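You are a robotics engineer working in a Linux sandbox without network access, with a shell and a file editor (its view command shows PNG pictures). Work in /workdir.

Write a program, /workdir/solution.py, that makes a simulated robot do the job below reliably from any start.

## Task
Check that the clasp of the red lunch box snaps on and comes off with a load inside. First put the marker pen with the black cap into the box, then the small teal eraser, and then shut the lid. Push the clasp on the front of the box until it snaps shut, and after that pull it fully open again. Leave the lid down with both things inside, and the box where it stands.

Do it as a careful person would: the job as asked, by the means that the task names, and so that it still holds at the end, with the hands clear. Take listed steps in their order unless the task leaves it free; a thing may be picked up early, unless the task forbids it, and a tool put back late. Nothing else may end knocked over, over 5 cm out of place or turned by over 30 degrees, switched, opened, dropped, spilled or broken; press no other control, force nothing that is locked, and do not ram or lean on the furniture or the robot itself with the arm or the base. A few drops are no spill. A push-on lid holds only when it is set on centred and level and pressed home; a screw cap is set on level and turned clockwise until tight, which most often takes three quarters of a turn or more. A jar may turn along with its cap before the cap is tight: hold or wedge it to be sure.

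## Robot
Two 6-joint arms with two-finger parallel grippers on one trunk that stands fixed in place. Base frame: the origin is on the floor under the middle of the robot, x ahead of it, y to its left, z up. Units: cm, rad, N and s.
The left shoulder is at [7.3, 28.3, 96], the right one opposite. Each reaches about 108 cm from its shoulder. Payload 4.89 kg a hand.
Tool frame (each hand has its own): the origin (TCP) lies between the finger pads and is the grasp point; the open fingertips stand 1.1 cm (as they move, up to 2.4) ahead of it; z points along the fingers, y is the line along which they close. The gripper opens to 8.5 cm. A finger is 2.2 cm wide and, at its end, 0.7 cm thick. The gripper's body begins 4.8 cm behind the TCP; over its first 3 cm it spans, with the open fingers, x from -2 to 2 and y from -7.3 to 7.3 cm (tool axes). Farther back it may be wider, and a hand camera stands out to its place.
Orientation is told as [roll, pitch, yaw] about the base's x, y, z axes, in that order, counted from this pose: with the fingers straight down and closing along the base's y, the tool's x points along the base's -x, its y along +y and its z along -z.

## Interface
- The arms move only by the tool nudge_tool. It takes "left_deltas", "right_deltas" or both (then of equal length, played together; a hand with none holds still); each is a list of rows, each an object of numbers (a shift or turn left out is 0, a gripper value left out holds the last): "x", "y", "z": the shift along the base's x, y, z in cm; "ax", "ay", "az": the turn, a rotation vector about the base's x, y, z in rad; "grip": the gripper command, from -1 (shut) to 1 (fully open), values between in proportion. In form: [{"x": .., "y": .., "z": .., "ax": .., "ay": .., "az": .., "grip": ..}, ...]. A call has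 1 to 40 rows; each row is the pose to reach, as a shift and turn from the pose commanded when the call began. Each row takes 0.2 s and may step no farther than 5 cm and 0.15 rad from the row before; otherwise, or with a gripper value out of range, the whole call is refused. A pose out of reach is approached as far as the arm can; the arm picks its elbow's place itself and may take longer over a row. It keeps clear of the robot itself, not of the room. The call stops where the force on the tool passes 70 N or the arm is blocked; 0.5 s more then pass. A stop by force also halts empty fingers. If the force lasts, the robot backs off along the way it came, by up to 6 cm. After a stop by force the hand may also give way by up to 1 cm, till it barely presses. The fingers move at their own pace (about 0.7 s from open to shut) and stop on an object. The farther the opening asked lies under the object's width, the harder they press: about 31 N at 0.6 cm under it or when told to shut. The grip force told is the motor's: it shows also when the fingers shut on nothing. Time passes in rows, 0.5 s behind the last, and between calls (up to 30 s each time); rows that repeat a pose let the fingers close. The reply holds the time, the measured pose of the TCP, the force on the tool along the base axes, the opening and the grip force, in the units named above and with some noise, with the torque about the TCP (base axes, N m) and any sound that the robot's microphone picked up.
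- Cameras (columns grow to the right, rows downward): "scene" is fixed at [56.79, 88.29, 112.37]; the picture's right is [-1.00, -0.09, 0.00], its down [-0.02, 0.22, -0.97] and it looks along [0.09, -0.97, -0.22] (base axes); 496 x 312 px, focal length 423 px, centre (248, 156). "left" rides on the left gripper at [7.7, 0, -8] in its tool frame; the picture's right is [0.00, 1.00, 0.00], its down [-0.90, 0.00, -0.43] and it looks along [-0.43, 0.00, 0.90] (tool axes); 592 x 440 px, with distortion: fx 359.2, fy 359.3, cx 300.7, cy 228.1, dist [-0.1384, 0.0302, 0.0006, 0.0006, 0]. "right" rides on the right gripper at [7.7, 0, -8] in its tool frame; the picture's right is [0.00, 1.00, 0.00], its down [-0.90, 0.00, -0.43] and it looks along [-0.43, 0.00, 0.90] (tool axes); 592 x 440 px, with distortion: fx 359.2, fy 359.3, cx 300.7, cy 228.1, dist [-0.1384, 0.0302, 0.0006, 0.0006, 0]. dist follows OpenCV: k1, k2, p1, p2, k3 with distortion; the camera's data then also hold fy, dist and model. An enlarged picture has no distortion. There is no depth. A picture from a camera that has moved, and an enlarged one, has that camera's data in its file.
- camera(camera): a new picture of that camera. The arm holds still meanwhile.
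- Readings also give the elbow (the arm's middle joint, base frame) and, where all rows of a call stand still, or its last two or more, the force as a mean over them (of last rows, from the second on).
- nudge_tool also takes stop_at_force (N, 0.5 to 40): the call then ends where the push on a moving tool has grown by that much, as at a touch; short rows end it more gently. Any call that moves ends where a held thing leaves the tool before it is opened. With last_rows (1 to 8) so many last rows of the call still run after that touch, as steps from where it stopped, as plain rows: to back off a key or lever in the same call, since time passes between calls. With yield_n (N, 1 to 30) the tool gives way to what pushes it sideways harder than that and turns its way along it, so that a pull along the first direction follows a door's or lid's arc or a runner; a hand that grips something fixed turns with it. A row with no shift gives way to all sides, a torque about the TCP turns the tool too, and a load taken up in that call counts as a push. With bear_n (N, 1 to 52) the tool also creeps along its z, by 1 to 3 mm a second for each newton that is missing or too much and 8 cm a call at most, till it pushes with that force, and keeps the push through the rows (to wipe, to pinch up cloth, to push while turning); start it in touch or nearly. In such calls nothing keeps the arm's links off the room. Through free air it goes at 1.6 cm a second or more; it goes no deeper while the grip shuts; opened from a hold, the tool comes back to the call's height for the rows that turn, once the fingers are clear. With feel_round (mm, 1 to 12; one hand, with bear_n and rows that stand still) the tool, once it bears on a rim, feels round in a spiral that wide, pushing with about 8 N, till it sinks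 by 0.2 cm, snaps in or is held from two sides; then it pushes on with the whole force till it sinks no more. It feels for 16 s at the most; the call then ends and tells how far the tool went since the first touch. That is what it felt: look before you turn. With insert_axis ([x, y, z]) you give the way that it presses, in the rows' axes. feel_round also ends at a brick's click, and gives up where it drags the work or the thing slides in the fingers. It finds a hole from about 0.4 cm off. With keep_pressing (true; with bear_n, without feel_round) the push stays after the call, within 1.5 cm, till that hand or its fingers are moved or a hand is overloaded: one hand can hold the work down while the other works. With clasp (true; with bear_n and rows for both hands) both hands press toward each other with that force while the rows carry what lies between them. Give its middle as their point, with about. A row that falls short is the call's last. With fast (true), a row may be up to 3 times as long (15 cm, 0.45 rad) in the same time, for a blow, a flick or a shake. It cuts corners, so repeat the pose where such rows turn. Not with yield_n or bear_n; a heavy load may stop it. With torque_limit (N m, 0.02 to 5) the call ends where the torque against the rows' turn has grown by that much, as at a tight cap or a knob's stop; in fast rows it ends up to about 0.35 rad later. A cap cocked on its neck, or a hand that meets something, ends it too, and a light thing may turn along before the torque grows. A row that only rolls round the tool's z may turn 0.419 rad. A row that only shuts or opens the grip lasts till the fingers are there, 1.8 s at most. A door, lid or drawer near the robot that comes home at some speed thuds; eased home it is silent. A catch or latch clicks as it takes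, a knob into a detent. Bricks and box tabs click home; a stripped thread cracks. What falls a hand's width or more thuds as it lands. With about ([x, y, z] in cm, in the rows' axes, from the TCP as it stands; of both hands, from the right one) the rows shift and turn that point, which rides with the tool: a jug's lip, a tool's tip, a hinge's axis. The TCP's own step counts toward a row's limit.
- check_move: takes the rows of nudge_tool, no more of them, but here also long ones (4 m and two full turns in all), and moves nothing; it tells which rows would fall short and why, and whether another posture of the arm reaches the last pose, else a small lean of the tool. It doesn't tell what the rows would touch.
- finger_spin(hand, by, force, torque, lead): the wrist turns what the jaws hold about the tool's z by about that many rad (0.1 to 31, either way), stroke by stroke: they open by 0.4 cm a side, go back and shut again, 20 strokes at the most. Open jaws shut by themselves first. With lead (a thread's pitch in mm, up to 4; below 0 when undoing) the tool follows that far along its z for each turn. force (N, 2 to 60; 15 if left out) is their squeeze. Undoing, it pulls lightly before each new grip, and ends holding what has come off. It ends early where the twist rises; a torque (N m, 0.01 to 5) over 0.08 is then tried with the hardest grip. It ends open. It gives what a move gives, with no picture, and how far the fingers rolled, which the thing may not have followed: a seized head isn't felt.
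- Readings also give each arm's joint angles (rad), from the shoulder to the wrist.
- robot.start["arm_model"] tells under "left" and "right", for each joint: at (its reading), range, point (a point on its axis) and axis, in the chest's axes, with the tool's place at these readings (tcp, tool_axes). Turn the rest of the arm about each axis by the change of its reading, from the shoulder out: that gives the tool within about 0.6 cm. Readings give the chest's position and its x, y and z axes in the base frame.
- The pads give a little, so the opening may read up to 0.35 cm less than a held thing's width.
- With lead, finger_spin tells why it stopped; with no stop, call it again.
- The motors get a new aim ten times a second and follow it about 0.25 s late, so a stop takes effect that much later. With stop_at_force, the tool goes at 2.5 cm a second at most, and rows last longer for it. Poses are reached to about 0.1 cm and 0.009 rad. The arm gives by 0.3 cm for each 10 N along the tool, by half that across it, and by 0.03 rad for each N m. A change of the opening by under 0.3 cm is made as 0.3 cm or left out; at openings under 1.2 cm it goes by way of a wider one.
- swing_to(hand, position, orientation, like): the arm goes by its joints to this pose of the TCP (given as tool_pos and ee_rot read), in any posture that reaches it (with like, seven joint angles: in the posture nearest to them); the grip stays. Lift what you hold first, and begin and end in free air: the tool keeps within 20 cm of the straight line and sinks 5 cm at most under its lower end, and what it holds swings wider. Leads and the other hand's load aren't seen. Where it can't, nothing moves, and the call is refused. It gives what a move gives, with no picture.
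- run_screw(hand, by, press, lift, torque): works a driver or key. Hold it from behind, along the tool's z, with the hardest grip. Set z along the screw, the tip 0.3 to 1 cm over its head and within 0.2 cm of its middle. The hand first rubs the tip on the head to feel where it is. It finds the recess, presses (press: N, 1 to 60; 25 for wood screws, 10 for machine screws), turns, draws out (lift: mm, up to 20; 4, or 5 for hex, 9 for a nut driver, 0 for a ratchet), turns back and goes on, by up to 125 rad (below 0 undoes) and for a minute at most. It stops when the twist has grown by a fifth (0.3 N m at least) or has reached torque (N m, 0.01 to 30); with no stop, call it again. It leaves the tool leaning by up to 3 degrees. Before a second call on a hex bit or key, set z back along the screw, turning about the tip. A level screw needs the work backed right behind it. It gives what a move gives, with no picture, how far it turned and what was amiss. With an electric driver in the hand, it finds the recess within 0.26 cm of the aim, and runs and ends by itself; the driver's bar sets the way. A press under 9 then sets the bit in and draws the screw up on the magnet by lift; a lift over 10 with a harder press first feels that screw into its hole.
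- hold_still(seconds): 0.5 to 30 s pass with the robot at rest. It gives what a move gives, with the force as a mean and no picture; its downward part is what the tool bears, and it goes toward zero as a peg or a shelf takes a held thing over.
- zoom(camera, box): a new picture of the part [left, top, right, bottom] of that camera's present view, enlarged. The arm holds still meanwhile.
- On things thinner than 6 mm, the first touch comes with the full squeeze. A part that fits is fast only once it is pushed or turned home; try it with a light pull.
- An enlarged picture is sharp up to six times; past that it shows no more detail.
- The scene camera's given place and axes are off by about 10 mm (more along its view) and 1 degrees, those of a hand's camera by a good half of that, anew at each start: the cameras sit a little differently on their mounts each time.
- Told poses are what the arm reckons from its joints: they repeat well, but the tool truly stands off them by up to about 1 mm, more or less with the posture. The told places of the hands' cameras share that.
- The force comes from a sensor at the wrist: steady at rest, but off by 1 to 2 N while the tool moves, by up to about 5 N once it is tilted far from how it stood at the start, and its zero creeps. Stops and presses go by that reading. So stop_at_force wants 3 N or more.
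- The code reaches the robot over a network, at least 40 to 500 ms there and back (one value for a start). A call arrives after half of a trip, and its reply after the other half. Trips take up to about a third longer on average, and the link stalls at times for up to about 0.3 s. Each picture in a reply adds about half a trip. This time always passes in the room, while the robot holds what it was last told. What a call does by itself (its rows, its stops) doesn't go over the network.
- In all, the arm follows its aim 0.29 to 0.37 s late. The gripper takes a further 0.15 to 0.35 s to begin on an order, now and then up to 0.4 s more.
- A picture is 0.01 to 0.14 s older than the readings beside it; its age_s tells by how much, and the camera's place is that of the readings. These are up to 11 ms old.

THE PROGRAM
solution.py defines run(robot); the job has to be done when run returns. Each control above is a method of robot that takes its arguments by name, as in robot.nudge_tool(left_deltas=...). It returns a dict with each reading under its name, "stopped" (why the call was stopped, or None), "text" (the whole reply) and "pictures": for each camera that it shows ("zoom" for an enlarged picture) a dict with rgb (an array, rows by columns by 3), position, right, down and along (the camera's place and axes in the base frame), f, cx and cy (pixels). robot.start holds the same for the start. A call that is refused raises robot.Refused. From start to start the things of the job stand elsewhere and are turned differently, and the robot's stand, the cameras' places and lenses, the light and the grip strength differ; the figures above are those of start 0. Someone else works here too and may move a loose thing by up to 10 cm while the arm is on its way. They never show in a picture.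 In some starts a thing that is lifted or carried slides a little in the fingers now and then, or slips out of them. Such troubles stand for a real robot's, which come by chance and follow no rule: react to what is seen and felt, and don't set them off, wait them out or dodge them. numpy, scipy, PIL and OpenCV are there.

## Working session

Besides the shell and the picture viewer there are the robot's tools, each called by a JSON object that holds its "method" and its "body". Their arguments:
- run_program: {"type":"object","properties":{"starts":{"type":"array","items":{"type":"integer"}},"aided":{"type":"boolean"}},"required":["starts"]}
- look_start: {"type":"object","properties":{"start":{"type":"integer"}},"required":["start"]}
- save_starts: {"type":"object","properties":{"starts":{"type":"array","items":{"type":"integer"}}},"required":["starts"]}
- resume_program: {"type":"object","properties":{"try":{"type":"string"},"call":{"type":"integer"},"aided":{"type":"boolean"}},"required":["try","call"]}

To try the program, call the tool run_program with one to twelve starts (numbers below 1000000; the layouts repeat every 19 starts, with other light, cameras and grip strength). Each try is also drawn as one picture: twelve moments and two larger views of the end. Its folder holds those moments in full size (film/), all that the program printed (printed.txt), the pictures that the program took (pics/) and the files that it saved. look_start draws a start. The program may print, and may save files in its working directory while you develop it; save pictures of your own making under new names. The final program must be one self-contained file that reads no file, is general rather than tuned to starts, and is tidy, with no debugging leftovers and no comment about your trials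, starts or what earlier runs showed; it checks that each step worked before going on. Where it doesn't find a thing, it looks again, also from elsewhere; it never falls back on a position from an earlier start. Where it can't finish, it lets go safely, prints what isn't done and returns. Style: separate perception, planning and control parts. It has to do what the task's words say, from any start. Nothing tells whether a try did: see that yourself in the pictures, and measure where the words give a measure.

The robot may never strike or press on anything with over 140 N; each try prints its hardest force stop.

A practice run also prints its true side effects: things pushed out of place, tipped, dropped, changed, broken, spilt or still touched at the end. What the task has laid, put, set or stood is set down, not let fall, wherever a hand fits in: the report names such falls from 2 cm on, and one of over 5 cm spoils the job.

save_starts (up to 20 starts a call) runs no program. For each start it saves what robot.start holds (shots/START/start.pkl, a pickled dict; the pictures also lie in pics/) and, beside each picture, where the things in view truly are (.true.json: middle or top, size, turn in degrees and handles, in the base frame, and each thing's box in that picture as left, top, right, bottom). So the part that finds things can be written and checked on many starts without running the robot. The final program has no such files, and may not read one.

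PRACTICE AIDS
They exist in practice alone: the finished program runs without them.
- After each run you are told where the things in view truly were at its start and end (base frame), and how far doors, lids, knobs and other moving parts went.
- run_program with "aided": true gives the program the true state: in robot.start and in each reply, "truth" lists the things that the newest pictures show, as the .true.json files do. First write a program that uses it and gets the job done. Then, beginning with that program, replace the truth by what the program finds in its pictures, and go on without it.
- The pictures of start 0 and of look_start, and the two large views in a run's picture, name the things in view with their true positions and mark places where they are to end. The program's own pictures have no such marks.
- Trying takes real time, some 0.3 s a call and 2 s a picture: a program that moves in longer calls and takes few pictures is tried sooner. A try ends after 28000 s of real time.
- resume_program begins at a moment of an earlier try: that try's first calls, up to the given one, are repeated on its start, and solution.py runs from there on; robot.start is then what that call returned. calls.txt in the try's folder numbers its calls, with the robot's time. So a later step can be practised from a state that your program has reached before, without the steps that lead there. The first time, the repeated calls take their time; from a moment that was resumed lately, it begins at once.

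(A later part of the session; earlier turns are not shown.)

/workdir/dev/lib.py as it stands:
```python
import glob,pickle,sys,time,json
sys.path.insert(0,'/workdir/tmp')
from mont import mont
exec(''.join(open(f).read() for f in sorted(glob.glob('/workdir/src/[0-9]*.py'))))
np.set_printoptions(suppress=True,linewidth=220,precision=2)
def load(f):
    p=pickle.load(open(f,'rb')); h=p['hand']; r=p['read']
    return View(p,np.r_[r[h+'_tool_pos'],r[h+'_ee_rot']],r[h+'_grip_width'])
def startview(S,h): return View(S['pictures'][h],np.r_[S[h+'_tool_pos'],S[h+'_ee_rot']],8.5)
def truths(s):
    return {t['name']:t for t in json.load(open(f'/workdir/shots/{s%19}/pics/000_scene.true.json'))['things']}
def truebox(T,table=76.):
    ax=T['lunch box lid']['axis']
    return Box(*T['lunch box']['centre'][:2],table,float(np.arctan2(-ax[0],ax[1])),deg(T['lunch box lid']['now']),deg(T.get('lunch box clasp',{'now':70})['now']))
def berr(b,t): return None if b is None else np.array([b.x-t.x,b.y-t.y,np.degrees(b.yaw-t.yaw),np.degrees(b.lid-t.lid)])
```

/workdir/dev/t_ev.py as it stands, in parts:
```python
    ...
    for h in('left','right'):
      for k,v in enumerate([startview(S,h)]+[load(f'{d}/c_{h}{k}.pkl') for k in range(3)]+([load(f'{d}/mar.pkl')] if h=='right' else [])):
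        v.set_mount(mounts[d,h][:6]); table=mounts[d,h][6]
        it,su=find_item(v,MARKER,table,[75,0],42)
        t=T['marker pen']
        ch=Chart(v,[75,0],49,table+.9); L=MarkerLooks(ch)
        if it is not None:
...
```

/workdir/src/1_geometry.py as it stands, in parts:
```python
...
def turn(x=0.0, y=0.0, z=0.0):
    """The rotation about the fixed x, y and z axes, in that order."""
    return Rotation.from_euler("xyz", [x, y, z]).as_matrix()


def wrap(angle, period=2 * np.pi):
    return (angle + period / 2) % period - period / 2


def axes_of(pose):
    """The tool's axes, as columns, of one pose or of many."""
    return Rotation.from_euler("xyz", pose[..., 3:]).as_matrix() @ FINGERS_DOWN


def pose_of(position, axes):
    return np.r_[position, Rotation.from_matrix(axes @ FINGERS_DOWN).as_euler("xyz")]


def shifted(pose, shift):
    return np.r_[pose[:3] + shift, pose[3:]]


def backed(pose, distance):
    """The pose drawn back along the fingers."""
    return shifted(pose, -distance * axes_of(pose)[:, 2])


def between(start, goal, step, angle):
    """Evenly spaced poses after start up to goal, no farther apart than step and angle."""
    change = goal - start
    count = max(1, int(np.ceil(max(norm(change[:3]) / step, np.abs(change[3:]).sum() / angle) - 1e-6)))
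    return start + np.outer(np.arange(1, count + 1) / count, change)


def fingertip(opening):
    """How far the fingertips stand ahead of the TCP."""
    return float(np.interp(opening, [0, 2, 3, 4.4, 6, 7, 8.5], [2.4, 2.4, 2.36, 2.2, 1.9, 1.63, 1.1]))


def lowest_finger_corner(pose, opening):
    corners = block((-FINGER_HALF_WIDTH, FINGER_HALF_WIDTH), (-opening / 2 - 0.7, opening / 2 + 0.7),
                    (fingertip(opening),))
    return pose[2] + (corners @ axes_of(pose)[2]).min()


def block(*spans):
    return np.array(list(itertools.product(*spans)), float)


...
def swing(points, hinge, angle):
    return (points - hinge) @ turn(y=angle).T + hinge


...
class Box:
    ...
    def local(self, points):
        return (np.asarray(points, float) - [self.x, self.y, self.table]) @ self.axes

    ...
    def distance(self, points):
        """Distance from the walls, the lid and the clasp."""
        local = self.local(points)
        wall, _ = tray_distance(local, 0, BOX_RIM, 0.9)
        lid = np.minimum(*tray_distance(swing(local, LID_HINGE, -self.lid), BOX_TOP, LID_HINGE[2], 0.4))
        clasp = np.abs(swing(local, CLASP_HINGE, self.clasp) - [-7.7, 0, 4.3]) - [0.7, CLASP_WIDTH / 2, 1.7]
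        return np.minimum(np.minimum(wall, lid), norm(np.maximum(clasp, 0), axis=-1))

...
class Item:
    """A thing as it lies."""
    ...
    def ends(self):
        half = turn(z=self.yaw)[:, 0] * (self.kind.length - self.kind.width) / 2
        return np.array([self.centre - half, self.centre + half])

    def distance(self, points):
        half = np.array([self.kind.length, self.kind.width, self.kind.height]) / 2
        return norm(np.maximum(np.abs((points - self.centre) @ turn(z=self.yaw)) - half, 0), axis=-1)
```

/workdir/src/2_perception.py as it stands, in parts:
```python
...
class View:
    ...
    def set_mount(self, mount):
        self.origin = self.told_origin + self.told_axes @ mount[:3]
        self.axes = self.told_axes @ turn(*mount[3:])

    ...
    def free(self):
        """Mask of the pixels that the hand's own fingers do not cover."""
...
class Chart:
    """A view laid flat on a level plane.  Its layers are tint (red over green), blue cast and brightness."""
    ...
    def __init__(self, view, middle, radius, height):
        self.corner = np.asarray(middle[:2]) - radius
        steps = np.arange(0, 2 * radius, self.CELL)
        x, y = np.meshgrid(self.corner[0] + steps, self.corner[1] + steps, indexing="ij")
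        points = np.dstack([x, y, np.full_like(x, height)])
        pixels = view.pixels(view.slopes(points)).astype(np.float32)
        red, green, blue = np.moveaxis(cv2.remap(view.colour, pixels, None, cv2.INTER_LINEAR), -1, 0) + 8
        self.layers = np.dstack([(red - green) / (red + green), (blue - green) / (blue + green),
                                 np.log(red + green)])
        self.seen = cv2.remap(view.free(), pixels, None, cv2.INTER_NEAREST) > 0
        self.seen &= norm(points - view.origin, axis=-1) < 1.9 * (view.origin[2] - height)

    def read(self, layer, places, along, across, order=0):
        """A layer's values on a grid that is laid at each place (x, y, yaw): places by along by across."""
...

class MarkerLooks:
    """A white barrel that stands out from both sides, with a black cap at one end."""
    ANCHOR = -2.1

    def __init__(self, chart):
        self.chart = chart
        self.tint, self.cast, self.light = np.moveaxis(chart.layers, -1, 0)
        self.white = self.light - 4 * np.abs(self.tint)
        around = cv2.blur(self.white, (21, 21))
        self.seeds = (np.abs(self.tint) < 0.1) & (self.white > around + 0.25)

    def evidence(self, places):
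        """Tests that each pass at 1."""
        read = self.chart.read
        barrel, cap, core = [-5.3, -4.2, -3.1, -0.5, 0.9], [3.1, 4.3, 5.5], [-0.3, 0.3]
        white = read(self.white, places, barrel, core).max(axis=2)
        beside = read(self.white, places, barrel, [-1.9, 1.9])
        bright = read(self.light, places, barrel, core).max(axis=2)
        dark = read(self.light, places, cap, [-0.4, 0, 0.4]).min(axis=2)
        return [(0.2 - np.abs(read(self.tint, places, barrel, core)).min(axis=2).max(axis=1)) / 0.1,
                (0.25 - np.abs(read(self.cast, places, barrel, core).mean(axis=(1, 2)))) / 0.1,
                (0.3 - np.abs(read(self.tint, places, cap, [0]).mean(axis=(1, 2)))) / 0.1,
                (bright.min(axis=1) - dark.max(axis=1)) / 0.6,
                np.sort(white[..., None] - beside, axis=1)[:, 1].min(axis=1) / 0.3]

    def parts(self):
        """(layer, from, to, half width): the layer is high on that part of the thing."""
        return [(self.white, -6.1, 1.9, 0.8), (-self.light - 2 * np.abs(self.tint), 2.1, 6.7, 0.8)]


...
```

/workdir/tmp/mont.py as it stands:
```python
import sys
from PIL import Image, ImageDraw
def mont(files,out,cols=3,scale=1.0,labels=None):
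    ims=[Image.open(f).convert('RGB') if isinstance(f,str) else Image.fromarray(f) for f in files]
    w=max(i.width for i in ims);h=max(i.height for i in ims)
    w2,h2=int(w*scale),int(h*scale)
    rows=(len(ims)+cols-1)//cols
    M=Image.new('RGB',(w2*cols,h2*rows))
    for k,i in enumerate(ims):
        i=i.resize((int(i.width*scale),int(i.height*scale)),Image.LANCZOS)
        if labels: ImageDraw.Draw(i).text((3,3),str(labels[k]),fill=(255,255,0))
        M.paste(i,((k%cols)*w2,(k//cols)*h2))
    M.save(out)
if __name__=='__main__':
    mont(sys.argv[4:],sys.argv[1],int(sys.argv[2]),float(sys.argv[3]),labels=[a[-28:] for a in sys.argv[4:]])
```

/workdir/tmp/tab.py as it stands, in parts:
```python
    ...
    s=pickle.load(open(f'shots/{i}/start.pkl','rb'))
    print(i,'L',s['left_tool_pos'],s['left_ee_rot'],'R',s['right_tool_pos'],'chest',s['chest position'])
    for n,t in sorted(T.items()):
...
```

View /workdir/tmp/a.png

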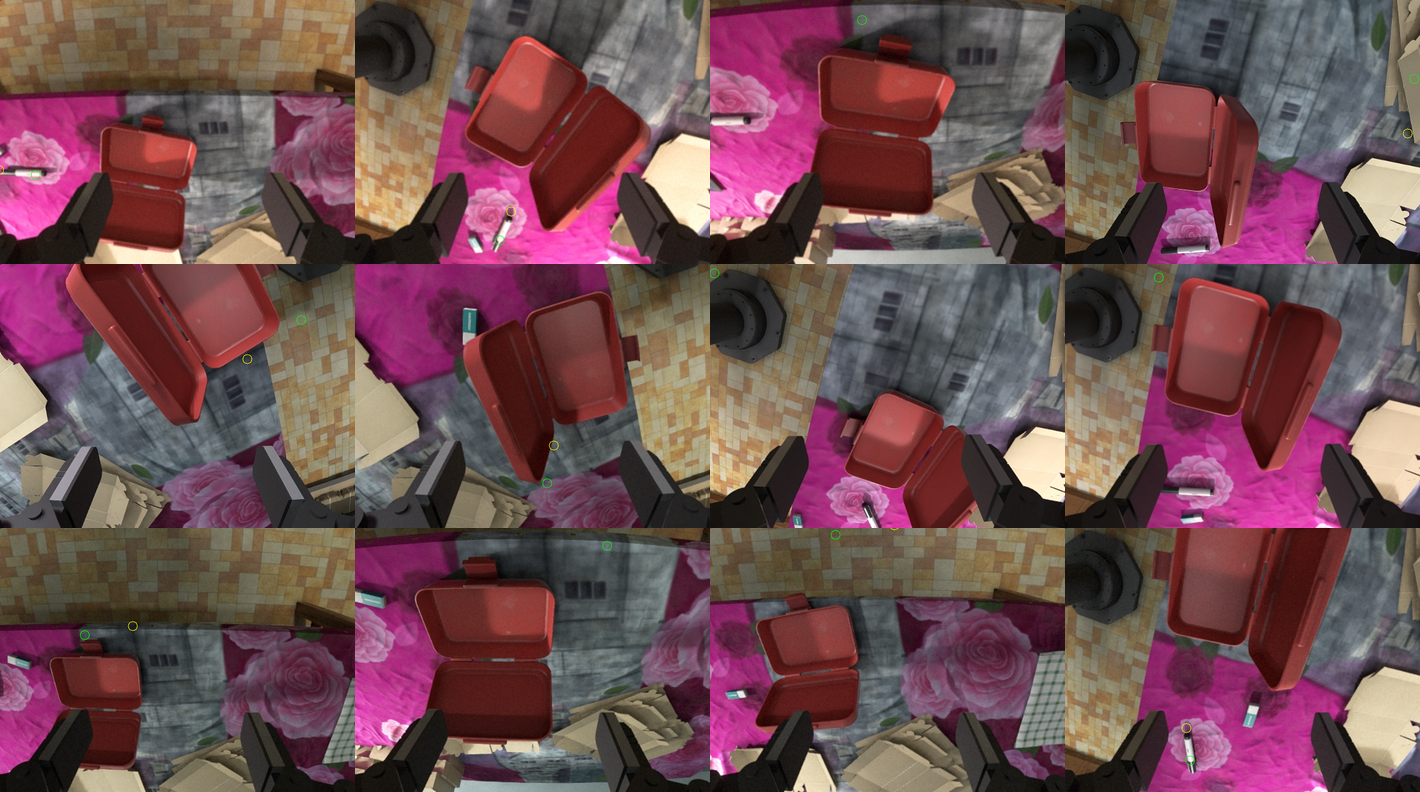

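```bash
cd /workdir && python - <<'E'
f='src/2_perception.py'; s=open(f).read()
i=s.index('class MarkerLooks:')
s=s[:i]+'''def ramp(value, zero, one):
    return np.clip((value - zero) / (one - zero), 0, 1)


class MarkerLooks:
    """A white barrel that stands out from both sides, with a black cap at one end."""
    SEED_AT = -2.1
    BARREL, CAP, CORE = [-5.3, -4.2, -3.1, -0.5, 0.9], [3.1, 4.3, 5.5], [-0.3, 0.3]

    def __init__(self, chart):
        self.read = chart.read
        self.tint, self.cast, self.light = chart.layers
        self.white = self.light - 4 * np.abs(self.tint)
        self.seeds = (np.abs(self.tint) < 0.12) & (self.white > cv2.blur(self.white, (21, 21)) + 0.25)

    def evidence(self, places):
        """Tests for each place; each passes at 1."""
        tint, cast, light, white = (self.read(layer, places, self.BARREL, self.CORE)
                                    for layer in (self.tint, self.cast, self.light, self.white))
        beside = self.read(self.white, places, self.BARREL, [-1.9, 1.9])
        cap_light = self.read(self.light, places, self.CAP, [-0.4, 0, 0.4]).min(axis=2)
        cap_tint = self.read(self.tint, places, self.CAP, [0]).mean(axis=(1, 2))
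        return [2 - np.abs(tint).min(axis=2).max(axis=1) / 0.12,
                2 - np.abs(cast.mean(axis=(1, 2))) / 0.16,
                2 - np.abs(cap_tint) / 0.22,
                (light.max(axis=2).min(axis=1) - cap_light.max(axis=1)) / 0.85,
                np.sort(white.max(axis=2)[..., None] - beside, axis=1)[:, 1].min(axis=1) / 0.45]

    def parts(self, place):
        """(layer, from, to, half width) for each part: the layer is 1 on that part and 0 beside it."""
        tint, light = (np.median(self.read(layer, place[None], self.BARREL, self.CORE))
                       for layer in (self.tint, self.light))
        off = np.abs(self.tint - tint)
        return [(ramp(off, 0.16, 0.08) * ramp(self.light - light, -1.0, -0.5), -6.1, 1.9, 0.85),
                (ramp(off, 0.16, 0.08) * ramp(self.light - light, -0.5, -0.9), 2.1, 6.8, 0.85)]


class EraserLooks:
    """A teal sleeve with a white end."""
    SEED_AT = -1.0
    SLEEVE, END, CORE = [-2.0, -1.0, 0.1], [1.6, 2.3], [-0.6, 0, 0.6]

    def __init__(self, chart):
        self.read = chart.read
        self.tint, self.cast, self.light = chart.layers
        self.seeds = (self.tint < -0.15) & (self.cast > -0.15)

    def evidence(self, places):
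        tint = self.read(self.tint, places, self.SLEEVE, self.CORE).min(axis=2)
        beside = self.read(self.tint, places, self.SLEEVE, [-2.1, 2.1]).mean(axis=1).min(axis=1)
        cast, light = (self.read(layer, places, self.SLEEVE, self.CORE).mean(axis=(1, 2))
                       for layer in (self.cast, self.light))
        end_tint, end_light = (self.read(layer, places, self.END, self.CORE).mean(axis=(1, 2))
                               for layer in (self.tint, self.light))
        return [-tint.max(axis=1) / 0.15, 2 - np.abs(cast) / 0.16, 2 - np.abs(end_tint) / 0.12,
                (end_light - light) / 0.25, (beside - tint.mean(axis=1)) / 0.15]

    def parts(self, place):
        light = np.median(self.read(self.light, place[None], self.END, self.CORE))
        return [(ramp(self.tint, 0.05, -0.15), -2.9, 0.8, 1.15),
                (ramp(np.abs(self.tint), 0.2, 0.1) * ramp(self.light - light, -0.8, -0.4), 1.0, 3.2, 1.15)]


LOOKS = {MARKER: MarkerLooks, ERASER: EraserLooks}


def find_item(view, kind, table, middle, radius):
    """The thing of that kind within about radius of middle and how sure that is (1 and more), or (None, 0)."""
    height = table + kind.height / 2
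    chart = Chart(view, middle, radius + kind.length / 2, height)
    looks = LOOKS[kind](chart)
    seeds = np.argwhere((looks.seeds & chart.seen)[::2, ::2]) * 2 * chart.CELL + chart.corner
    if not len(seeds):
        return None, 0.0
    seeds = seeds[::len(seeds) // 2500 + 1]
    places = np.vstack([np.c_[seeds - looks.SEED_AT * turn(z=yaw)[:2, 0], np.full(len(seeds), yaw)]
                        for yaw in deg(np.arange(0, 360, 5))])
    sureness = np.min(looks.evidence(places), axis=0)
    if sureness.max() < 1:
        return None, 0.0
    parts = [(cv2.GaussianBlur(layer, (0, 0), 1.0), np.arange(low, high + 0.01, 0.25), np.linspace(-half, half, 7))
             for layer, low, high, half in looks.parts(places[np.argmax(sureness)])]

    def best_of(candidates):
        cover = sum(chart.read(layer, candidates, along, across, order=1).sum(axis=(1, 2))
                    for layer, along, across in parts)
        return candidates[np.argmax(cover)]

    place = best_of(places[sureness >= max(1, 0.7 * sureness.max())])
    for scale in (0.3, 0.15, 0.06):
        place = best_of(place + scale * block(*[range(-2, 3)] * 3) * [1, 1, 2 / kind.length])
    if not chart.read(chart.seen, place[None], np.linspace(-0.42, 0.42, 4) * kind.length, [0]).all():
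        return None, 0.0
    return Item(kind, np.r_[place[:2], height], float(place[2])), float(sureness.max())


'''
s=s.replace('''        self.layers = np.dstack([(red - green) / (red + green), (blue - green) / (blue + green),
                                 np.log(red + green)])
''','''        self.layers = (red - green) / (red + green), (blue - green) / (blue + green), np.log(red + green)
''')
open(f,'w').write(s)
E
sed -i "s/^import.*//; s/MARKER,table/K,table/; s/T\['marker pen'\]/T[K.name]/; s/L=MarkerLooks(ch)/L=LOOKS[K](ch)/; s/table+.9/table+K.height\/2/; s/\[load(f'{d}\/mar.pkl')\] if h=='right'/[load(f) for f in glob.glob(f'{d}\/{K.name[:3]}.pkl')] if h=='right'/; s/^TR=\[\];/K=[MARKER,ERASER][int(sys.argv[1])];TR=[];/" dev/t_ev.py; python dev/t_ev.py 0; python dev/t_ev.py 1
```

```text
miss 0 right 1 0.0
miss 14 right 1 0.0
miss 16 right 0 0.0
miss 2 right 0 0.0
miss 2 right 1 0.0
miss 5 right 0 0.0
miss 5 right 1 0.0
miss 5 right 2 0.0
miss 5 right 3 0.0
miss 6 right 0 0.0
miss 6 right 3 0.0
miss 8 right 3 0.0
58
[[1.79 1.88 1.63 1.51 1.92]
 [1.82 1.9  1.85 1.81 2.16]
 [1.95 1.97 1.93 1.95 3.5 ]]
hover [[-0.46 -0.24  0.39]
 [ 0.04  0.12  0.19]
 [-1.51 -0.36  0.22]]
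right [[-0.77 -0.17  0.57]
 [-0.26  0.14  0.45]
 [-1.76 -0.76  0.22]]
left [[-0.82 -0.37  0.9 ]
 [-0.51  0.28  0.67]
 [-2.27 -0.84  0.27]]
miss 17 right 1 0.0
miss 18 right 3 0.0
miss 3 right 1 0.0
miss 8 right 2 0.0
miss 9 right 3 0.0
63
[[1.2  1.73 1.64 1.5  1.34]
 [1.37 1.81 1.87 2.03 3.4 ]
 [2.25 1.97 1.96 2.5  5.45]]
hover [[-0.26  0.24  0.34]
 [-0.06  0.    0.04]
 [-0.66  0.34  1.44]]
right [[-0.35  0.13  0.84]
 [-0.55 -0.01  0.23]
 [-4.11  0.34  2.56]]
left [[ -0.73  -0.24   0.32]
 [ -0.64  -0.2    0.21]
 [-12.15  -1.89   5.25]]
```

```bash
cd /workdir && cat > dev/t_m.py <<'E'
exec(open('/workdir/dev/lib.py').read())
mounts=pickle.load(open('dev/mounts.pkl','rb')); ims=[]
for s,k in((0,1),(14,1),(16,0),(2,0),(2,1),(5,0),(5,2),(6,0),(6,3),(8,3),(5,1),(5,3)):
    d=f'runs/008_start{s}'; S=pickle.load(open(d+'/start.pkl','rb')); t=truths(s)['marker pen']
    v=startview(S,'right') if k==0 else load(f'{d}/c_right{k-1}.pkl'); v.set_mount(mounts[d,'right'][:6])
    ch=Chart(v,[75,0],49,76.8); L=MarkerLooks(ch)
    near=np.array([[*t['centre'][:2],deg(t['yaw'])]])+0.2*block(*[range(-2,3)]*3)*[1,1,.15]; E=np.array(L.evidence(near)); print(s,k,E[:,np.argmax(E.min(0))],(L.seeds&ch.seen).sum())
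    im=v.rgb.copy(); im[v.free()==0]//=2; ims.append(im)
mont(ims,'tmp/a.png',4,0.6)
E
python dev/t_m.py
```

```text
0 1 [1.96 2.   1.93 2.   3.27] 7617
14 1 [1.98 2.   1.94 1.95 2.86] 7406
16 0 [1.96 1.94 1.94 1.95 5.98] 8869
2 0 [1.99 1.99 1.92 1.69 3.21] 11762
2 1 [1.97 1.96 1.93 1.89 3.31] 8784
5 0 [1.89 1.9  1.92 1.91 3.15] 9171
5 2 [1.9  1.92 1.91 2.   3.02] 1831
6 0 [1.95 1.96 1.99 1.88 3.83] 10149
6 3 [1.96 1.95 1.96 2.2  3.72] 5969
8 3 [1.89 1.98 1.9  2.   2.66] 5276
5 1 [1.88 1.9  1.94 1.94 3.6 ] 7957
5 3 [1.89 1.9  1.93 2.08 3.31] 5686
```

View /workdir/tmp/a.png

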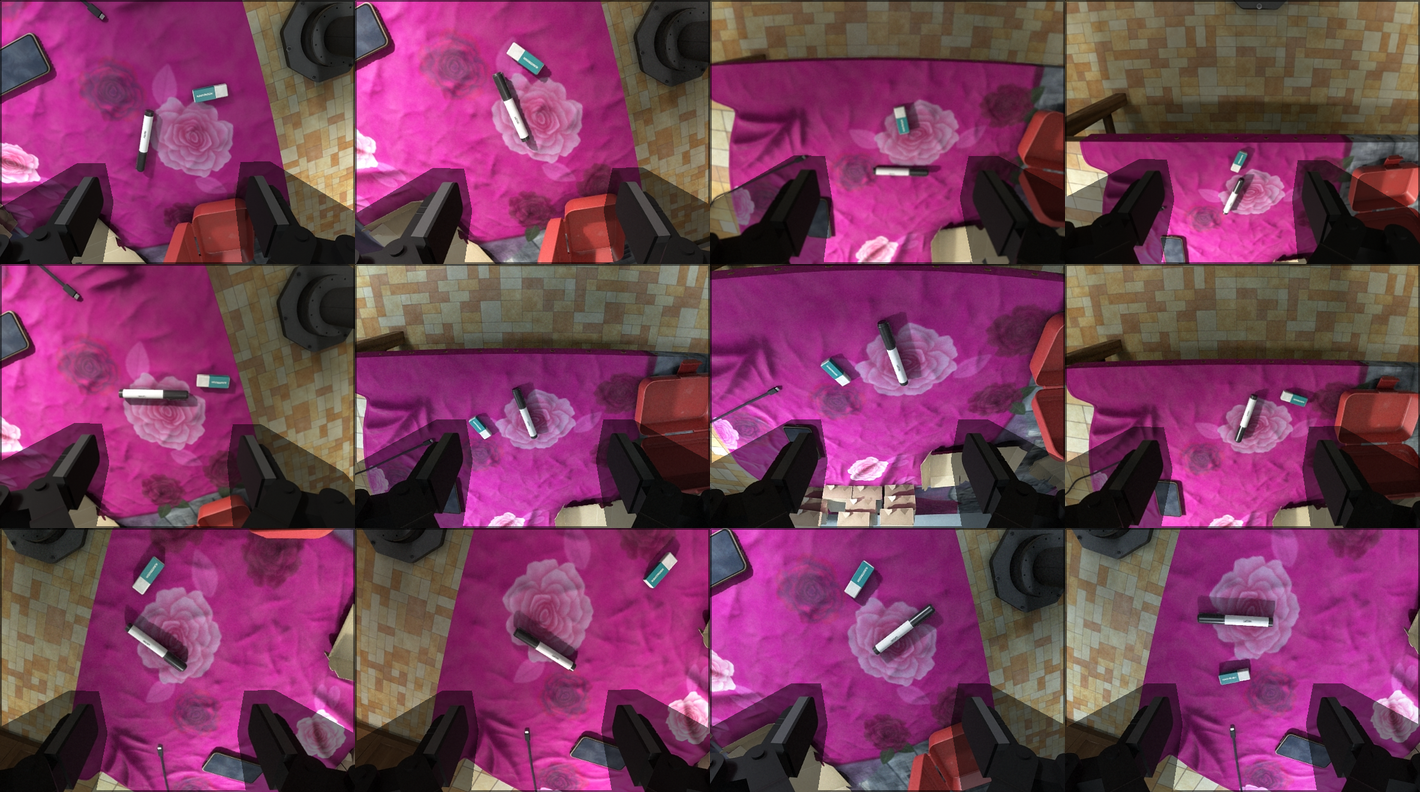

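```bash
cd /workdir && cat > dev/t_m.py <<'E'
exec(open('/workdir/dev/lib.py').read())
mounts=pickle.load(open('dev/mounts.pkl','rb')); ims=[]
for s,k in((0,1),(14,1),(16,0),(5,2),(5,1)):
    d=f'runs/008_start{s}'; S=pickle.load(open(d+'/start.pkl','rb')); t=truths(s)['marker pen']
    v=startview(S,'right') if k==0 else load(f'{d}/c_right{k-1}.pkl'); v.set_mount(mounts[d,'right'][:6])
    chart=Chart(v,[75,0],42+6.75,mounts[d,'right'][6]+.9); looks=MarkerLooks(chart)
    seeds = np.argwhere((looks.seeds & chart.seen)[::2, ::2]) * 2 * chart.CELL + chart.corner
    places = np.vstack([np.c_[seeds - looks.SEED_AT * turn(z=yaw)[:2, 0], np.full(len(seeds), yaw)] for yaw in deg(np.arange(0, 360, 5))])
    su=np.min(looks.evidence(places),axis=0); p=places[su>=max(1,0.7*su.max())]
    print(s,k,t['centre'],su.max(),places[np.argmax(su)],len(p),p[norm(p[:,:2]-t['centre'][:2],axis=1)>2][:4])
E
python dev/t_m.py
```

```text
0 1 [83.6, -9.1, 76.9] 1.9052857 [84.1  -8.53  1.05] 50 [[ 41.73 -19.15   2.53]
 [ 47.84 -21.7    3.84]
 [ 44.37 -21.55   5.67]
 [ 44.77 -21.55   5.67]]
14 1 [78.0, -15.0, 76.9] 1.9135774 [ 77.85 -14.85   4.71] 51 [[116.35 -15.95   0.  ]
 [116.34 -15.77   0.09]
 [116.74 -15.77   0.09]
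 [117.12 -15.19   0.17]]
16 0 [83.9, -14.1, 76.9] 1.8835977 [ 83.85 -14.25   1.57] 43 [[121.42 -27.07   5.93]
 [121.48 -26.89   6.02]
 [121.88 -26.89   6.02]
 [121.12 -26.31   6.11]]
5 2 [71.8, -12.9, 76.9] 1.9240822 [55.89  6.38  4.54] 70 [[56.61  9.72  1.4 ]
 [56.61 10.12  1.4 ]
 [56.61 10.52  1.4 ]
 [57.01 10.92  1.4 ]]
5 1 [71.8, -12.9, 76.9] 1.8673817 [ 71.82 -12.89   3.4 ] 45 [[117.55 -15.95   0.  ]
 [116.74 -15.77   0.09]
 [117.54 -16.17   0.09]
 [ 47.75 -22.35   3.14]]
```

```bash
cd /workdir && python - <<'E'
f='src/2_perception.py'; s=open(f).read()
s=s.replace('''    sureness = np.min(looks.evidence(places), axis=0)
''','''
    def in_view(candidates, share):
        along = np.linspace(-share, share, 4) * kind.length / 2
        return chart.read(chart.seen, candidates, along, [0]).all(axis=(1, 2))

    sureness = np.min(looks.evidence(places), axis=0) * in_view(places, 0.8)
''')
s=s.replace('''    if not chart.read(chart.seen, place[None], np.linspace(-0.42, 0.42, 4) * kind.length, [0]).all():''','''    if not in_view(place[None], 1.0)[0]:''')
open(f,'w').write(s)
E
python dev/t_ev.py 0; python dev/t_ev.py 1
```

```text
68
[[1.79 1.88 1.63 1.1  1.92]
 [1.83 1.9  1.86 1.8  2.2 ]
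 [1.95 1.97 1.93 1.95 3.48]]
hover [[-0.46 -0.24  0.39]
 [ 0.04  0.12  0.19]
 [-1.51 -0.36  0.22]]
right [[-0.77 -0.16  0.57]
 [-0.26  0.13  0.45]
 [-1.76 -0.74  0.22]]
left [[-0.76 -0.06  0.9 ]
 [-0.51  0.09  0.52]
 [-2.27 -0.73  0.27]]
miss 17 right 1 0.0
miss 18 right 3 0.0
miss 3 right 1 0.0
miss 8 right 2 0.0
miss 9 right 3 0.0
63
[[1.2  1.73 1.64 1.5  1.34]
 [1.37 1.81 1.87 2.03 3.4 ]
 [2.25 1.97 1.96 2.5  5.45]]
hover [[-0.26  0.24  0.34]
 [-0.06  0.    0.04]
 [-0.66  0.34  1.44]]
right [[-0.35  0.13  0.84]
 [-0.55 -0.01  0.23]
 [-4.11  0.34  2.56]]
left [[ -0.73  -0.24   0.32]
 [ -0.64  -0.2    0.21]
 [-12.15  -1.89   5.25]]
```

```bash
cd /workdir && cat > src/3_planning.py <<'E'
# ======================================================================================================
# Planning: reach, clearance, routes, and the poses of each step
# ======================================================================================================

PICK_OPENING = 4.4
RELEASE_MARGIN = 1.2
TIP_CLEARANCE = 0.2
LOOK_BACK = 10.0
LID_OPENING = 6.0
CLASP_LEAN = deg(35)


class Arm:
    """The reach of one arm, from the robot's own model of it."""
    WRIST_LIMIT = deg(168)

    def __init__(self, start, side):
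        model, chest = start["arm_model"][side], np.array(start["chest axes"], float)
        points = np.array(model["point"] + [model["tcp"]]) @ chest + start["chest position"]
        axes = np.array(model["axis"]) @ chest
        self.side, self.base = side, points[0]
        self.upper = norm(np.cross(points[3] - points[1], axes[1]))
        self.fore = norm(np.cross(points[4] - points[3], axes[1]))
        self.offset = (points[5] - points[0]) @ axes[1]
        self.neck = abs((points[6] - points[5]) @ axes[5])
        self.hand = abs((points[7] - points[5]) @ axes[6])

    def posture(self, poses):
        """For each pose: the reach to spare, the arm's heading, the wrist's turn and points along the arm."""
        axes = axes_of(poses)
        wrist = poses[:, :3] - self.hand * axes[:, :, 2]
        out = wrist - self.base
        heading = np.arctan2(out[:, 1], out[:, 0]) - np.arcsin(self.offset / np.maximum(norm(out[:, :2], axis=1), 20))
        across = np.c_[-np.sin(heading), np.cos(heading), np.zeros(len(poses))]
        neck = np.cross(axes[:, :, 2], across)
        neck /= norm(neck, axis=1, keepdims=True)
        twist = np.arctan2(-(axes[:, :, 1] * neck).sum(axis=1),
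                           (axes[:, :, 1] * np.cross(neck, axes[:, :, 2])).sum(axis=1))
        joint = wrist - self.neck * neck
        end = joint - self.offset * across
        span = norm(end - self.base, axis=1, keepdims=True)
        line = (end - self.base) / span
        along = (span ** 2 + self.upper ** 2 - self.fore ** 2) / (2 * span)
        elbow = self.base + along * line + np.sqrt(np.maximum(self.upper ** 2 - along ** 2, 0)) * np.cross(line, across)
        links = np.stack([wrist, joint, end, 0.75 * end + 0.25 * elbow, 0.5 * end + 0.5 * elbow], axis=1)
        return self.upper + self.fore - span[:, 0], heading, twist, links

    def slack(self, poses):
        """The least reach to spare over the poses; negative where one cannot be taken."""
        spare, _, twist, _ = self.posture(np.atleast_2d(poses))
        return float(np.where(np.abs(twist) < self.WRIST_LIMIT, spare, -1).min())

    def unwound(self, pose):
        """The same pose with its yaw counted the way the wrist gets there."""
        _, heading, twist, _ = self.posture(pose[None])
        yaw = heading[0] + twist[0]
        return np.r_[pose[:5], yaw + wrap(pose[5] - yaw)]

    def homeward(self, pose):
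        level = (self.base - pose[:3]) * [1, 1, 0]
        return level / norm(level)

    def within_reach(self, pose):
        """The pose, drawn toward the shoulder as far as is needed."""
        for _ in range(40):
            if self.posture(pose[None])[0][0] > 2:
                break
            pose = shifted(pose, self.homeward(pose))
        return self.unwound(pose)

    def rest(self):
        return np.r_[self.base + [38, 0, 18], 0, 0, 0]


def hand_spheres(opening):
    """Spheres (x, y, z, radius) in the tool's frame that fill the fingers, and those that fill the rest."""
    inner, tip = opening / 2, fingertip(opening)
    finger = [(0.7, inner + 0.35, tip - 0.4, 0.4), (0.6, inner + 0.45, tip - 1.4, 0.5),
              (0.6, inner + 0.55, tip - 2.5, 0.6), (0.6, inner + 0.9, tip - 3.8, 0.9)]
    knuckles = [(0.5, inner + 2.6, tip - 5.1, 0.9), (0.5, 6.1, -6.4 - 0.27 * opening, 0.9), (0.5, 2.0, -8.3, 2.6)]
    middle = [(0, 0, -12, 4.0), (0, 0, -17.5, 4.3), (5.5, 0, -11, 1.5), (8.3, 0, -9.3, 2.8)]
    mirrors = block((1, -1), (1, -1), (1,), (1,))
    return (np.vstack([mirrors * sphere for sphere in finger]),
            np.vstack([mirrors * sphere for sphere in knuckles] + [middle]))


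def load_spheres(item, pose):
    """Spheres in the tool's frame that fill a thing which is gripped at that pose."""
    centres = (np.linspace(*item.ends(), 7) - pose[:3]) @ axes_of(pose)
    return np.c_[centres, np.full(len(centres), item.kind.width / 2)]


@dataclass(frozen=True)
class World:
    """What the hands have to keep clear of."""
    table: float
    box: Box = None
    items: tuple = ()

    def without(self, kind):
        return replace(self, items=tuple(item for item in self.items if item.kind != kind))

    def clearance(self, arm, poses, opening, load=None, touching=False):
        """The least gap over the poses.  With touching, the fingers and the load may meet the table."""
        poses = np.atleast_2d(poses)
        low, high = hand_spheres(opening)
        low = low if load is None else np.vstack([low, load])
        spheres = np.vstack([low, high])
        links = arm.posture(poses)[3]
        centres = np.hstack([poses[:, None, :3] + spheres[:, :3] @ axes_of(poses).transpose(0, 2, 1), links])
        gaps = centres[..., 2] - self.table
        if touching:
            gaps[:, :len(low)] = np.inf
        for thing in self.items + ((self.box,) if self.box else ()):
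            gaps = np.minimum(gaps, thing.distance(centres))
        return float((gaps - np.r_[spheres[:, 3], np.full(links.shape[1], 6.0)]).min())


def plan_route(world, arm, start, goal, opening, load=None):
    """The cheapest clear chain of straight moves; a load is kept low.  None if there is none."""
    stops = [start, goal]
    for end in (start, goal):
        for rise, draw in ((3, 0), (6, 0), (13, 0), (22, 0), (5, 10), (13, 6), (13, 16), (22, 10), (26, 20)):
            stops.append(shifted(end, rise * UP + draw * arm.homeward(end)))
        if world.box:
            stops += [np.r_[world.box.place(spot), end[3:]] for spot in block((-3, -18), (-22, 0, 22), (9,))]
    stops = [stop for stop in stops[:2]] + [stop for stop in stops[2:] if arm.slack(stop) > 0.5]
    gaps = [world.clearance(arm, stop, opening, load) for stop in stops]
    least_slack = min(0.5, arm.slack(start) - 0.1)

    def passable(a, b):
        poses = between(stops[a], stops[b], 1.0, 0.08)
        needed = min([2.0] + [gaps[end] - 0.1 for end in (a, b) if end < 2])
        return arm.slack(poses) > least_slack and world.clearance(arm, poses, opening, load) > needed

    def cost(a, b):
        height = (stops[a][2] + stops[b][2]) / 2 - world.table
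        length = norm(stops[b][:3] - stops[a][:3]) + 8 * norm(stops[b][3:] - stops[a][3:])
        return 3 + length * (1 if load is None else 1 + height / 10)

    queue, reached = [(0.0, [0])], set()
    while queue:
        spent, chain = heapq.heappop(queue)
        if chain[-1] in reached or len(chain) > 1 and not passable(*chain[-2:]):
            continue
        if chain[-1] == 1:
            return [stops[index] for index in chain[1:]]
        reached.add(chain[-1])
        for index in set(range(len(stops))) - reached:
            heapq.heappush(queue, (spent + cost(chain[-1], index), chain + [index]))
    return None


def view_pose(arm, aim, distance, yaw=0.0, pitch=0.0):
    """A pose from which the hand's camera sees aim well clear of the fingers."""
    axes = turn(y=pitch, z=yaw) @ FINGERS_DOWN
    return arm.within_reach(pose_of(aim - axes @ (CAMERA_PLACE + distance * np.array([-0.28, 0, 0.96])), axes))


def grip_pose(arm, centre, yaw, pitch, roll, floor, kind):
    """The pose whose pads meet at centre, with the fingertips just above floor."""
    axes = turn(z=yaw) @ turn(x=roll) @ turn(y=pitch) @ FINGERS_DOWN
    pose = pose_of(centre - (fingertip(kind.waist) - 0.6) * axes[:, 2], axes)
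    return arm.unwound(shifted(pose, (floor + TIP_CLEARANCE - lowest_finger_corner(pose, kind.waist)) * UP))


@dataclass(frozen=True, eq=False)
class Transfer:
    """One hand's way to take a thing and to lay it down as target."""
    arm: Arm
    grasp: np.ndarray
    place: np.ndarray
    target: Item
    pitch: float
    cost: float


def shortfall(value, wanted):
    return max(0.0, wanted - value)


def grasp_options(world, arm, item, pitch):
    """(cost, pose) of the ways to grip the thing with the hand pitched along it."""
    for flip, roll in itertools.product((0, np.pi), (0, -0.15, 0.15)):
        pose = grip_pose(arm, item.centre, item.yaw + flip, pitch, roll, world.table, item.kind)
        poses = np.vstack([between(backed(pose, LOOK_BACK), pose, 1.0, 1), backed(pose, LOOK_BACK),
                           shifted(pose, 4 * UP)])
        slack = arm.slack(poses)
        gap = world.clearance(arm, poses, PICK_OPENING, touching=True) if slack > 1 else -1
        if gap > 0.2:
            yield 25 * abs(roll) + shortfall(slack, 3) + 4 * shortfall(gap, 1.5), pose


def place_options(world, arm, target, pitch, floor):
    """(cost, pose) of the ways to lay the thing down as target with the hand pitched along it."""
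    for flip, roll in itertools.product((0, np.pi), (0, -0.15, 0.15)):
        pose = grip_pose(arm, target.centre, target.yaw + flip, pitch, roll, floor, target.kind)
        poses = np.vstack([between(shifted(pose, 7 * UP), pose, 1.0, 1), shifted(pose, 7 * UP)])
        slack = arm.slack(poses)
        if slack > 1:
            size = target.kind.waist + RELEASE_MARGIN, load_spheres(target, pose)
            gap = replace(world, items=()).clearance(arm, poses, *size, touching=True)
            room = world.clearance(arm, poses, *size, touching=True)
            if gap > 0.2:
                yield 12 * abs(roll) + shortfall(slack, 3) + 6 * shortfall(gap, 0.8) + 8 * shortfall(room, 0.7), pose


def best_transfer(world, arms, item, targets, floor):
    """The cheapest way to move the thing to one of the targets, which are (cost, item); or None."""
    world, best = world.without(item.kind), None
    for arm, pitch in itertools.product(arms, deg([0, 12, -12, 23, -21, 34])):
        base_cost = 5 * abs(pitch)
        if best and base_cost >= best.cost:
            continue
        grasp = min(grasp_options(world, arm, item, pitch), key=lambda option: option[0], default=None)
        for target_cost, target in targets if grasp else ():
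            spent = base_cost + grasp[0] + target_cost
            if best and spent >= best.cost:
                continue
            for cost, place in place_options(world, arm, target, pitch, floor):
                cost += spent + 0.3 * abs(place[5] - grasp[1][5])
                if best is None or cost < best.cost:
                    best = Transfer(arm, grasp[1], place, target, pitch, cost)
    return best


def plan_into_box(world, arms, item):
    """The thing is laid along the box's width, on its own side if there is room."""
    kind, box = item.kind, world.box
    spare = BOX_HALF[1] - 2.6 - kind.length / 2
    targets = [(abs(u - kind.berth) + 0.3 * abs(v),
                Item(kind, box.place([u, v, BOX_FLOOR + kind.height / 2]), box.yaw + np.pi / 2))
               for u in (kind.berth, kind.berth - 0.5, -kind.berth) for v in np.linspace(-spare, spare, 5)]
    return best_transfer(world, arms, item, sorted(targets, key=lambda target: target[0]), box.table + BOX_FLOOR)


def plan_transfer(world, arms, item):
    """Into the box if one hand can do it; else to a spot beside the box from which the other hand can."""
    direct = plan_into_box(world, arms, item)
    if direct:
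        return direct
    box, kind = world.box, item.kind
    side = np.sign(item.centre[1] - box.y)
    spots = [Item(kind, np.array([box.x + ahead, box.y + side * aside, world.table + kind.height / 2]), yaw)
             for ahead, aside, yaw in block((0, 4), (19, 24, 29), deg([0, 45, 90, 135]))]
    onward = [(plan_into_box(world, arms, spot), spot) for spot in spots]
    return best_transfer(world, arms, item, [(plan.cost, spot) for plan, spot in onward if plan], world.table)


def lid_pose(arm, box, angle, least_lean):
    """The open fingers cage the lid's free edge when the lid stands at that angle."""
    lean = np.clip(np.pi / 2 - angle, least_lean, deg(50))
    axes = box.axes @ turn(y=-lean) @ turn(z=-np.sign(arm.base[1]) * np.pi / 2) @ FINGERS_DOWN
    edge = box.place(swing(LID_HINGE - [LID_LENGTH, 0, 0], LID_HINGE, angle))
    overlap = np.interp(angle, deg([10, 50, 90]), [1.2, 2.0, 2.8])
    across = box.axes @ turn(y=-lean)[:, 0]
    return arm.unwound(pose_of(edge + across * LID_OPENING / 2 + axes[:, 2] * (overlap - fingertip(LID_OPENING)), axes))


def plan_lid(arms, box):
    """(arm, pose before the lid, poses that lead the lid almost shut), or None."""
    angles = np.linspace(max(box.lid - deg(5), deg(9)), deg(9), 12)
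    for least_lean, arm in itertools.product(deg([0, 10, 20, 30]), sorted(arms, key=lambda a: abs(a.base[1] - box.y))):
        poses = [lid_pose(arm, box, angle, least_lean) for angle in angles]
        before = backed(poses[0], 5.5)
        if arm.slack(np.array([before] + poses)) > 1.5:
            return arm, before, poses
    return None


def hold_pose(arm, box):
    """The shut fingers stand on the middle of the shut lid, the camera turned outward."""
    axes = box.axes @ turn(z=-np.sign(arm.base[1]) * np.pi / 2) @ FINGERS_DOWN
    return arm.unwound(pose_of(box.place([0, 0, BOX_TOP + fingertip(0)]), axes))


def corner_pose(box, point, opening):
    """The hand leans back before the box, with the fingertips' upper corner at that point of the box."""
    axes = box.axes @ turn(y=-CLASP_LEAN) @ FINGERS_DOWN
    return pose_of(box.place(point) + axes @ [FINGER_HALF_WIDTH, 0, -fingertip(opening)], axes)


def push_pose(box, angle):
    """The back of the shut fingers lies against the clasp's tab when the clasp is open by that angle."""
    contact = swing(np.array([-8.05, 0, TAB_EDGE[2]]), CLASP_HINGE, -angle)
    return backed(corner_pose(box, contact, 0), -0.7)


def pinch_pose(box, angle):
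    """The fingertips' ends lie at both sides of the clasp's free end when the clasp is open by that angle."""
    end = swing(np.array([-7.55, 0, 5.6]), CLASP_HINGE, -angle)
    axes = axes_of(corner_pose(box, end, CLASP_WIDTH))
    return shifted(corner_pose(box, end, CLASP_WIDTH), axes @ [-0.6, 0, 0.6])


def plan_clasp_roles(arms, box):
    """(arm that holds the box, arm that works the clasp), or None."""
    for holder, worker in itertools.permutations(sorted(arms, key=lambda arm: -arm.base[1])):
        hold = hold_pose(holder, box)
        if (holder.slack(np.array([hold, shifted(hold, 4 * UP)])) > 1
                and worker.slack(np.array([push_pose(box, angle) for angle in (-0.4, 0, CLASP_OPEN)])) > 1):
            return holder, worker
    return None


E
cat > dev/t_plan.py <<'E'
exec(open('/workdir/dev/lib.py').read())
rng=np.random.default_rng(0)
def items(T): return [Item(k,np.array(T[k.name]['centre']),deg(T[k.name]['yaw'])) for k in(MARKER,ERASER)]
for s in range(19):
    S=pickle.load(open(f'shots/{s}/start.pkl','rb')); T=truths(s); box=truebox(T); arms=[Arm(S,h) for h in('left','right')]
    I=items(T); W=World(76.,box,tuple(I)); o=[]
    for it in I:
        t=time.time(); p=plan_transfer(W,arms,it); t=time.time()-t
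        if p is None: o.append('NONE'); continue
        w=W.without(it.kind); L=load_spheres(it,p.grasp)
        r1=plan_route(W,p.arm,p.arm.rest(),backed(p.grasp,LOOK_BACK),PICK_OPENING)
        r2=plan_route(w,p.arm,shifted(p.grasp,3.5*UP),shifted(p.place,6.5*UP),it.kind.waist,L)
        o.append(f"{p.arm.side[0]} p{np.degrees(p.pitch):.0f} g{np.degrees(p.grasp[3:]).round()} pl{np.degrees(p.place[3:]).round()} {box.local(p.target.centre)[:2]} c{p.cost:.1f} r{r1 and len(r1)} {r2 and [round(float(x[2]-76)) for x in r2]} {t:.1f}s")
        W=replace(w,items=w.items+(p.target,))
    l=plan_lid(arms,box); c=plan_clasp_roles(arms,box)
    print(s,' | '.join(o),l and (l[0].side[0],round(np.degrees(l[1][3]))),c and c[0].side[0])
E
python dev/t_plan.py
```

```text
0 r p-21 g[  0. -21.  56.] pl[ -0. -21.  80.] [ 1.5 -0. ] c2.9 r1 [15, 10] 0.4s | l p0 g[   0.    0. -190.] pl[  -9.    0. -100.] [-2.8  0. ] c4.0 r1 [9, 10] 0.9s ('l', 0) l
1 r p12 g[   0.   12. -109.] pl[  0.  12. -99.] [ 1.5  -1.15] c1.9 r1 [15, 10] 0.5s | l p12 g[-0. 12. 64.] pl[ 9. 12. 83.] [-2.8 -0. ] c4.9 r1 [9, 10] 1.1s ('l', 0) l
2 l p-12 g[  0. -12. -22.] pl[ -0. -12. -85.] [1.5 0. ] c1.9 r1 [9, 10] 0.3s | l p0 g[  0.   0. -24.] pl[ -9.   0. -85.] [-2.8 -0. ] c3.9 r1 [9, 10] 0.7s ('l', 0) l
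3 r p-12 g[  0. -12. 124.] pl[  0. -12.  86.] [1.5 0. ] c1.7 r1 [9, 13, 10] 0.5s | l p12 g[  0.  12. 102.] pl[ 9. 12. 88.] [-2.8 -0. ] c4.7 r1 [9, 10] 0.9s ('l', 20) l
4 r p0 g[0. 0. 8.] pl[ 0.  0. 90.] [1.5 0. ] c0.9 r1 [9, 9] 0.6s | r p0 g[ 0.  0. 91.] pl[ 9.  0. 90.] [-2.8  0. ] c3.6 r1 [9, 10] 1.0s ('l', 0) l
5 l p0 g[   0.    0. -162.] pl[  0.   0. -84.] [1.5 0. ] c0.9 r1 [9, 9] 0.1s | r p-12 g[ -0. -12.  33.] pl[  9. -12.  94.] [-2.8  0. ] c5.0 r1 [9, 10] 0.8s ('l', 0) l
6 r p0 g[  0.   0. -18.] pl[  0.   0. -90.] [1.5 0. ] c0.9 r1 [9, 9] 0.4s | l p0 g[   0.    0. -108.] pl[ -9.   0. -90.] [-2.8  0. ] c3.7 r1 [12, 10] 0.9s ('l', 0) l
7 r p12 g[  0.  12. -82.] pl[  9.  12. -94.] [2. 0.] c2.9 r1 [9, 10] 0.7s | l p0 g[   0.    0. -169.] pl[ -9.   0. -96.] [-2.8 -0. ] c2.7 r1 [13, 10] 0.6s ('l', 10) l
8 l p-12 g[  0. -12. -13.] pl[ -0. -12. -84.] [ 1.5 -0. ] c1.9 r1 [9, 10] 0.4s | l p0 g[-9.  0. 73.] pl[ 9.  0. 96.] [-2.8  0. ] c7.4 r1 [11, 10] 0.6s ('l', 0) l
9 l p0 g[  0.   0. -69.] pl[  0.   0. -81.] [1.5 0. ] c0.6 r1 [9, 9] 0.1s | l p0 g[ 0.  0. 98.] pl[ 9.  0. 99.] [-2.8  0. ] c3.6 r1 [11, 9, 10] 0.6s ('l', 0) l
10 l p-12 g[  0. -12. -91.] pl[  0. -12. -82.] [1.5 0. ] c1.6 r1 [13, 10] 0.2s | l p0 g[  0.   0. -65.] pl[ -9.   0. -82.] [-2.8  0. ] c3.6 r1 [9, 10] 0.7s ('l', 0) l
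11 l p12 g[ 0. 12. 84.] pl[ 0. 12. 90.] [1.5 0. ] c1.6 r1 [11, 10] 0.3s | l p0 g[ 0.  0. 70.] pl[ 9.  0. 90.] [-2.8  0. ] c3.7 r1 [9, 10] 0.9s ('l', 0) l
12 l p12 g[  0.  12. 140.] pl[-0. 12. 89.] [ 1.5 -0. ] c1.8 r1 [9, 10] 0.3s | l p12 g[  0.  12. 137.] pl[ 9. 12. 91.] [-2.8 -0. ] c4.9 r1 [11, 10] 0.9s ('l', 10) l
13 r p0 g[ 0.  0. 90.] pl[-9.  0. 91.] [2. 0.] c3.1 r1 [9, 10] 0.5s | r p-12 g[  0. -12.  89.] pl[  9. -12.  89.] [-2.8 -0. ] c3.3 r1 [9, 10] 0.8s ('l', 10) l
14 l p-12 g[  0. -12. -90.] pl[   0.  -12. -102.] [1.5 0. ] c1.6 r1 [9, 13, 10] 0.4s | l p12 g[  0.  12. 123.] pl[ 9. 12. 80.] [-2.8  0. ] c4.9 r1 [9, 13, 10] 1.0s ('l', 0) l
15 l p0 g[   0.    0. -178.] pl[  0.   0. -88.] [1.5 0. ] c1.0 r1 [9, 9] 0.2s | r p12 g[   0.   12. -113.] pl[ -9.  12. -90.] [-2.8  0. ] c4.8 r1 [11, 10] 0.8s ('l', 0) l
16 r p-21 g[  0. -21.  88.] pl[  0. -21.  78.] [ 1.5  -1.15] c3.1 r1 [9, 13, 10] 0.6s | l p0 g[   0.    0. -167.] pl[  -9.    0. -102.] [-2.8  0. ] c3.9 r1 [9, 10] 0.9s ('l', 0) l
17 r p0 g[   0.    0. -150.] pl[  0.   0. -77.] [1.5 0. ] c0.9 r1 [9, 9] 0.6s | r p0 g[   0.    0. -132.] pl[ -9.   0. -77.] [-2.8  0. ] c3.8 r1 [9, 10] 1.4s ('l', 0) l
18 l p-12 g[ -0. -12.  -4.] pl[  0. -12. -93.] [ 1.5 -0. ] c2.0 r1 [9, 10] 0.7s | l p34 g[ -10.   34. -125.] pl[-10.  34. -99.] [-2.8  0. ] c15.1 r2 [9, 13, 10] 0.3s ('l', 0) l
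```

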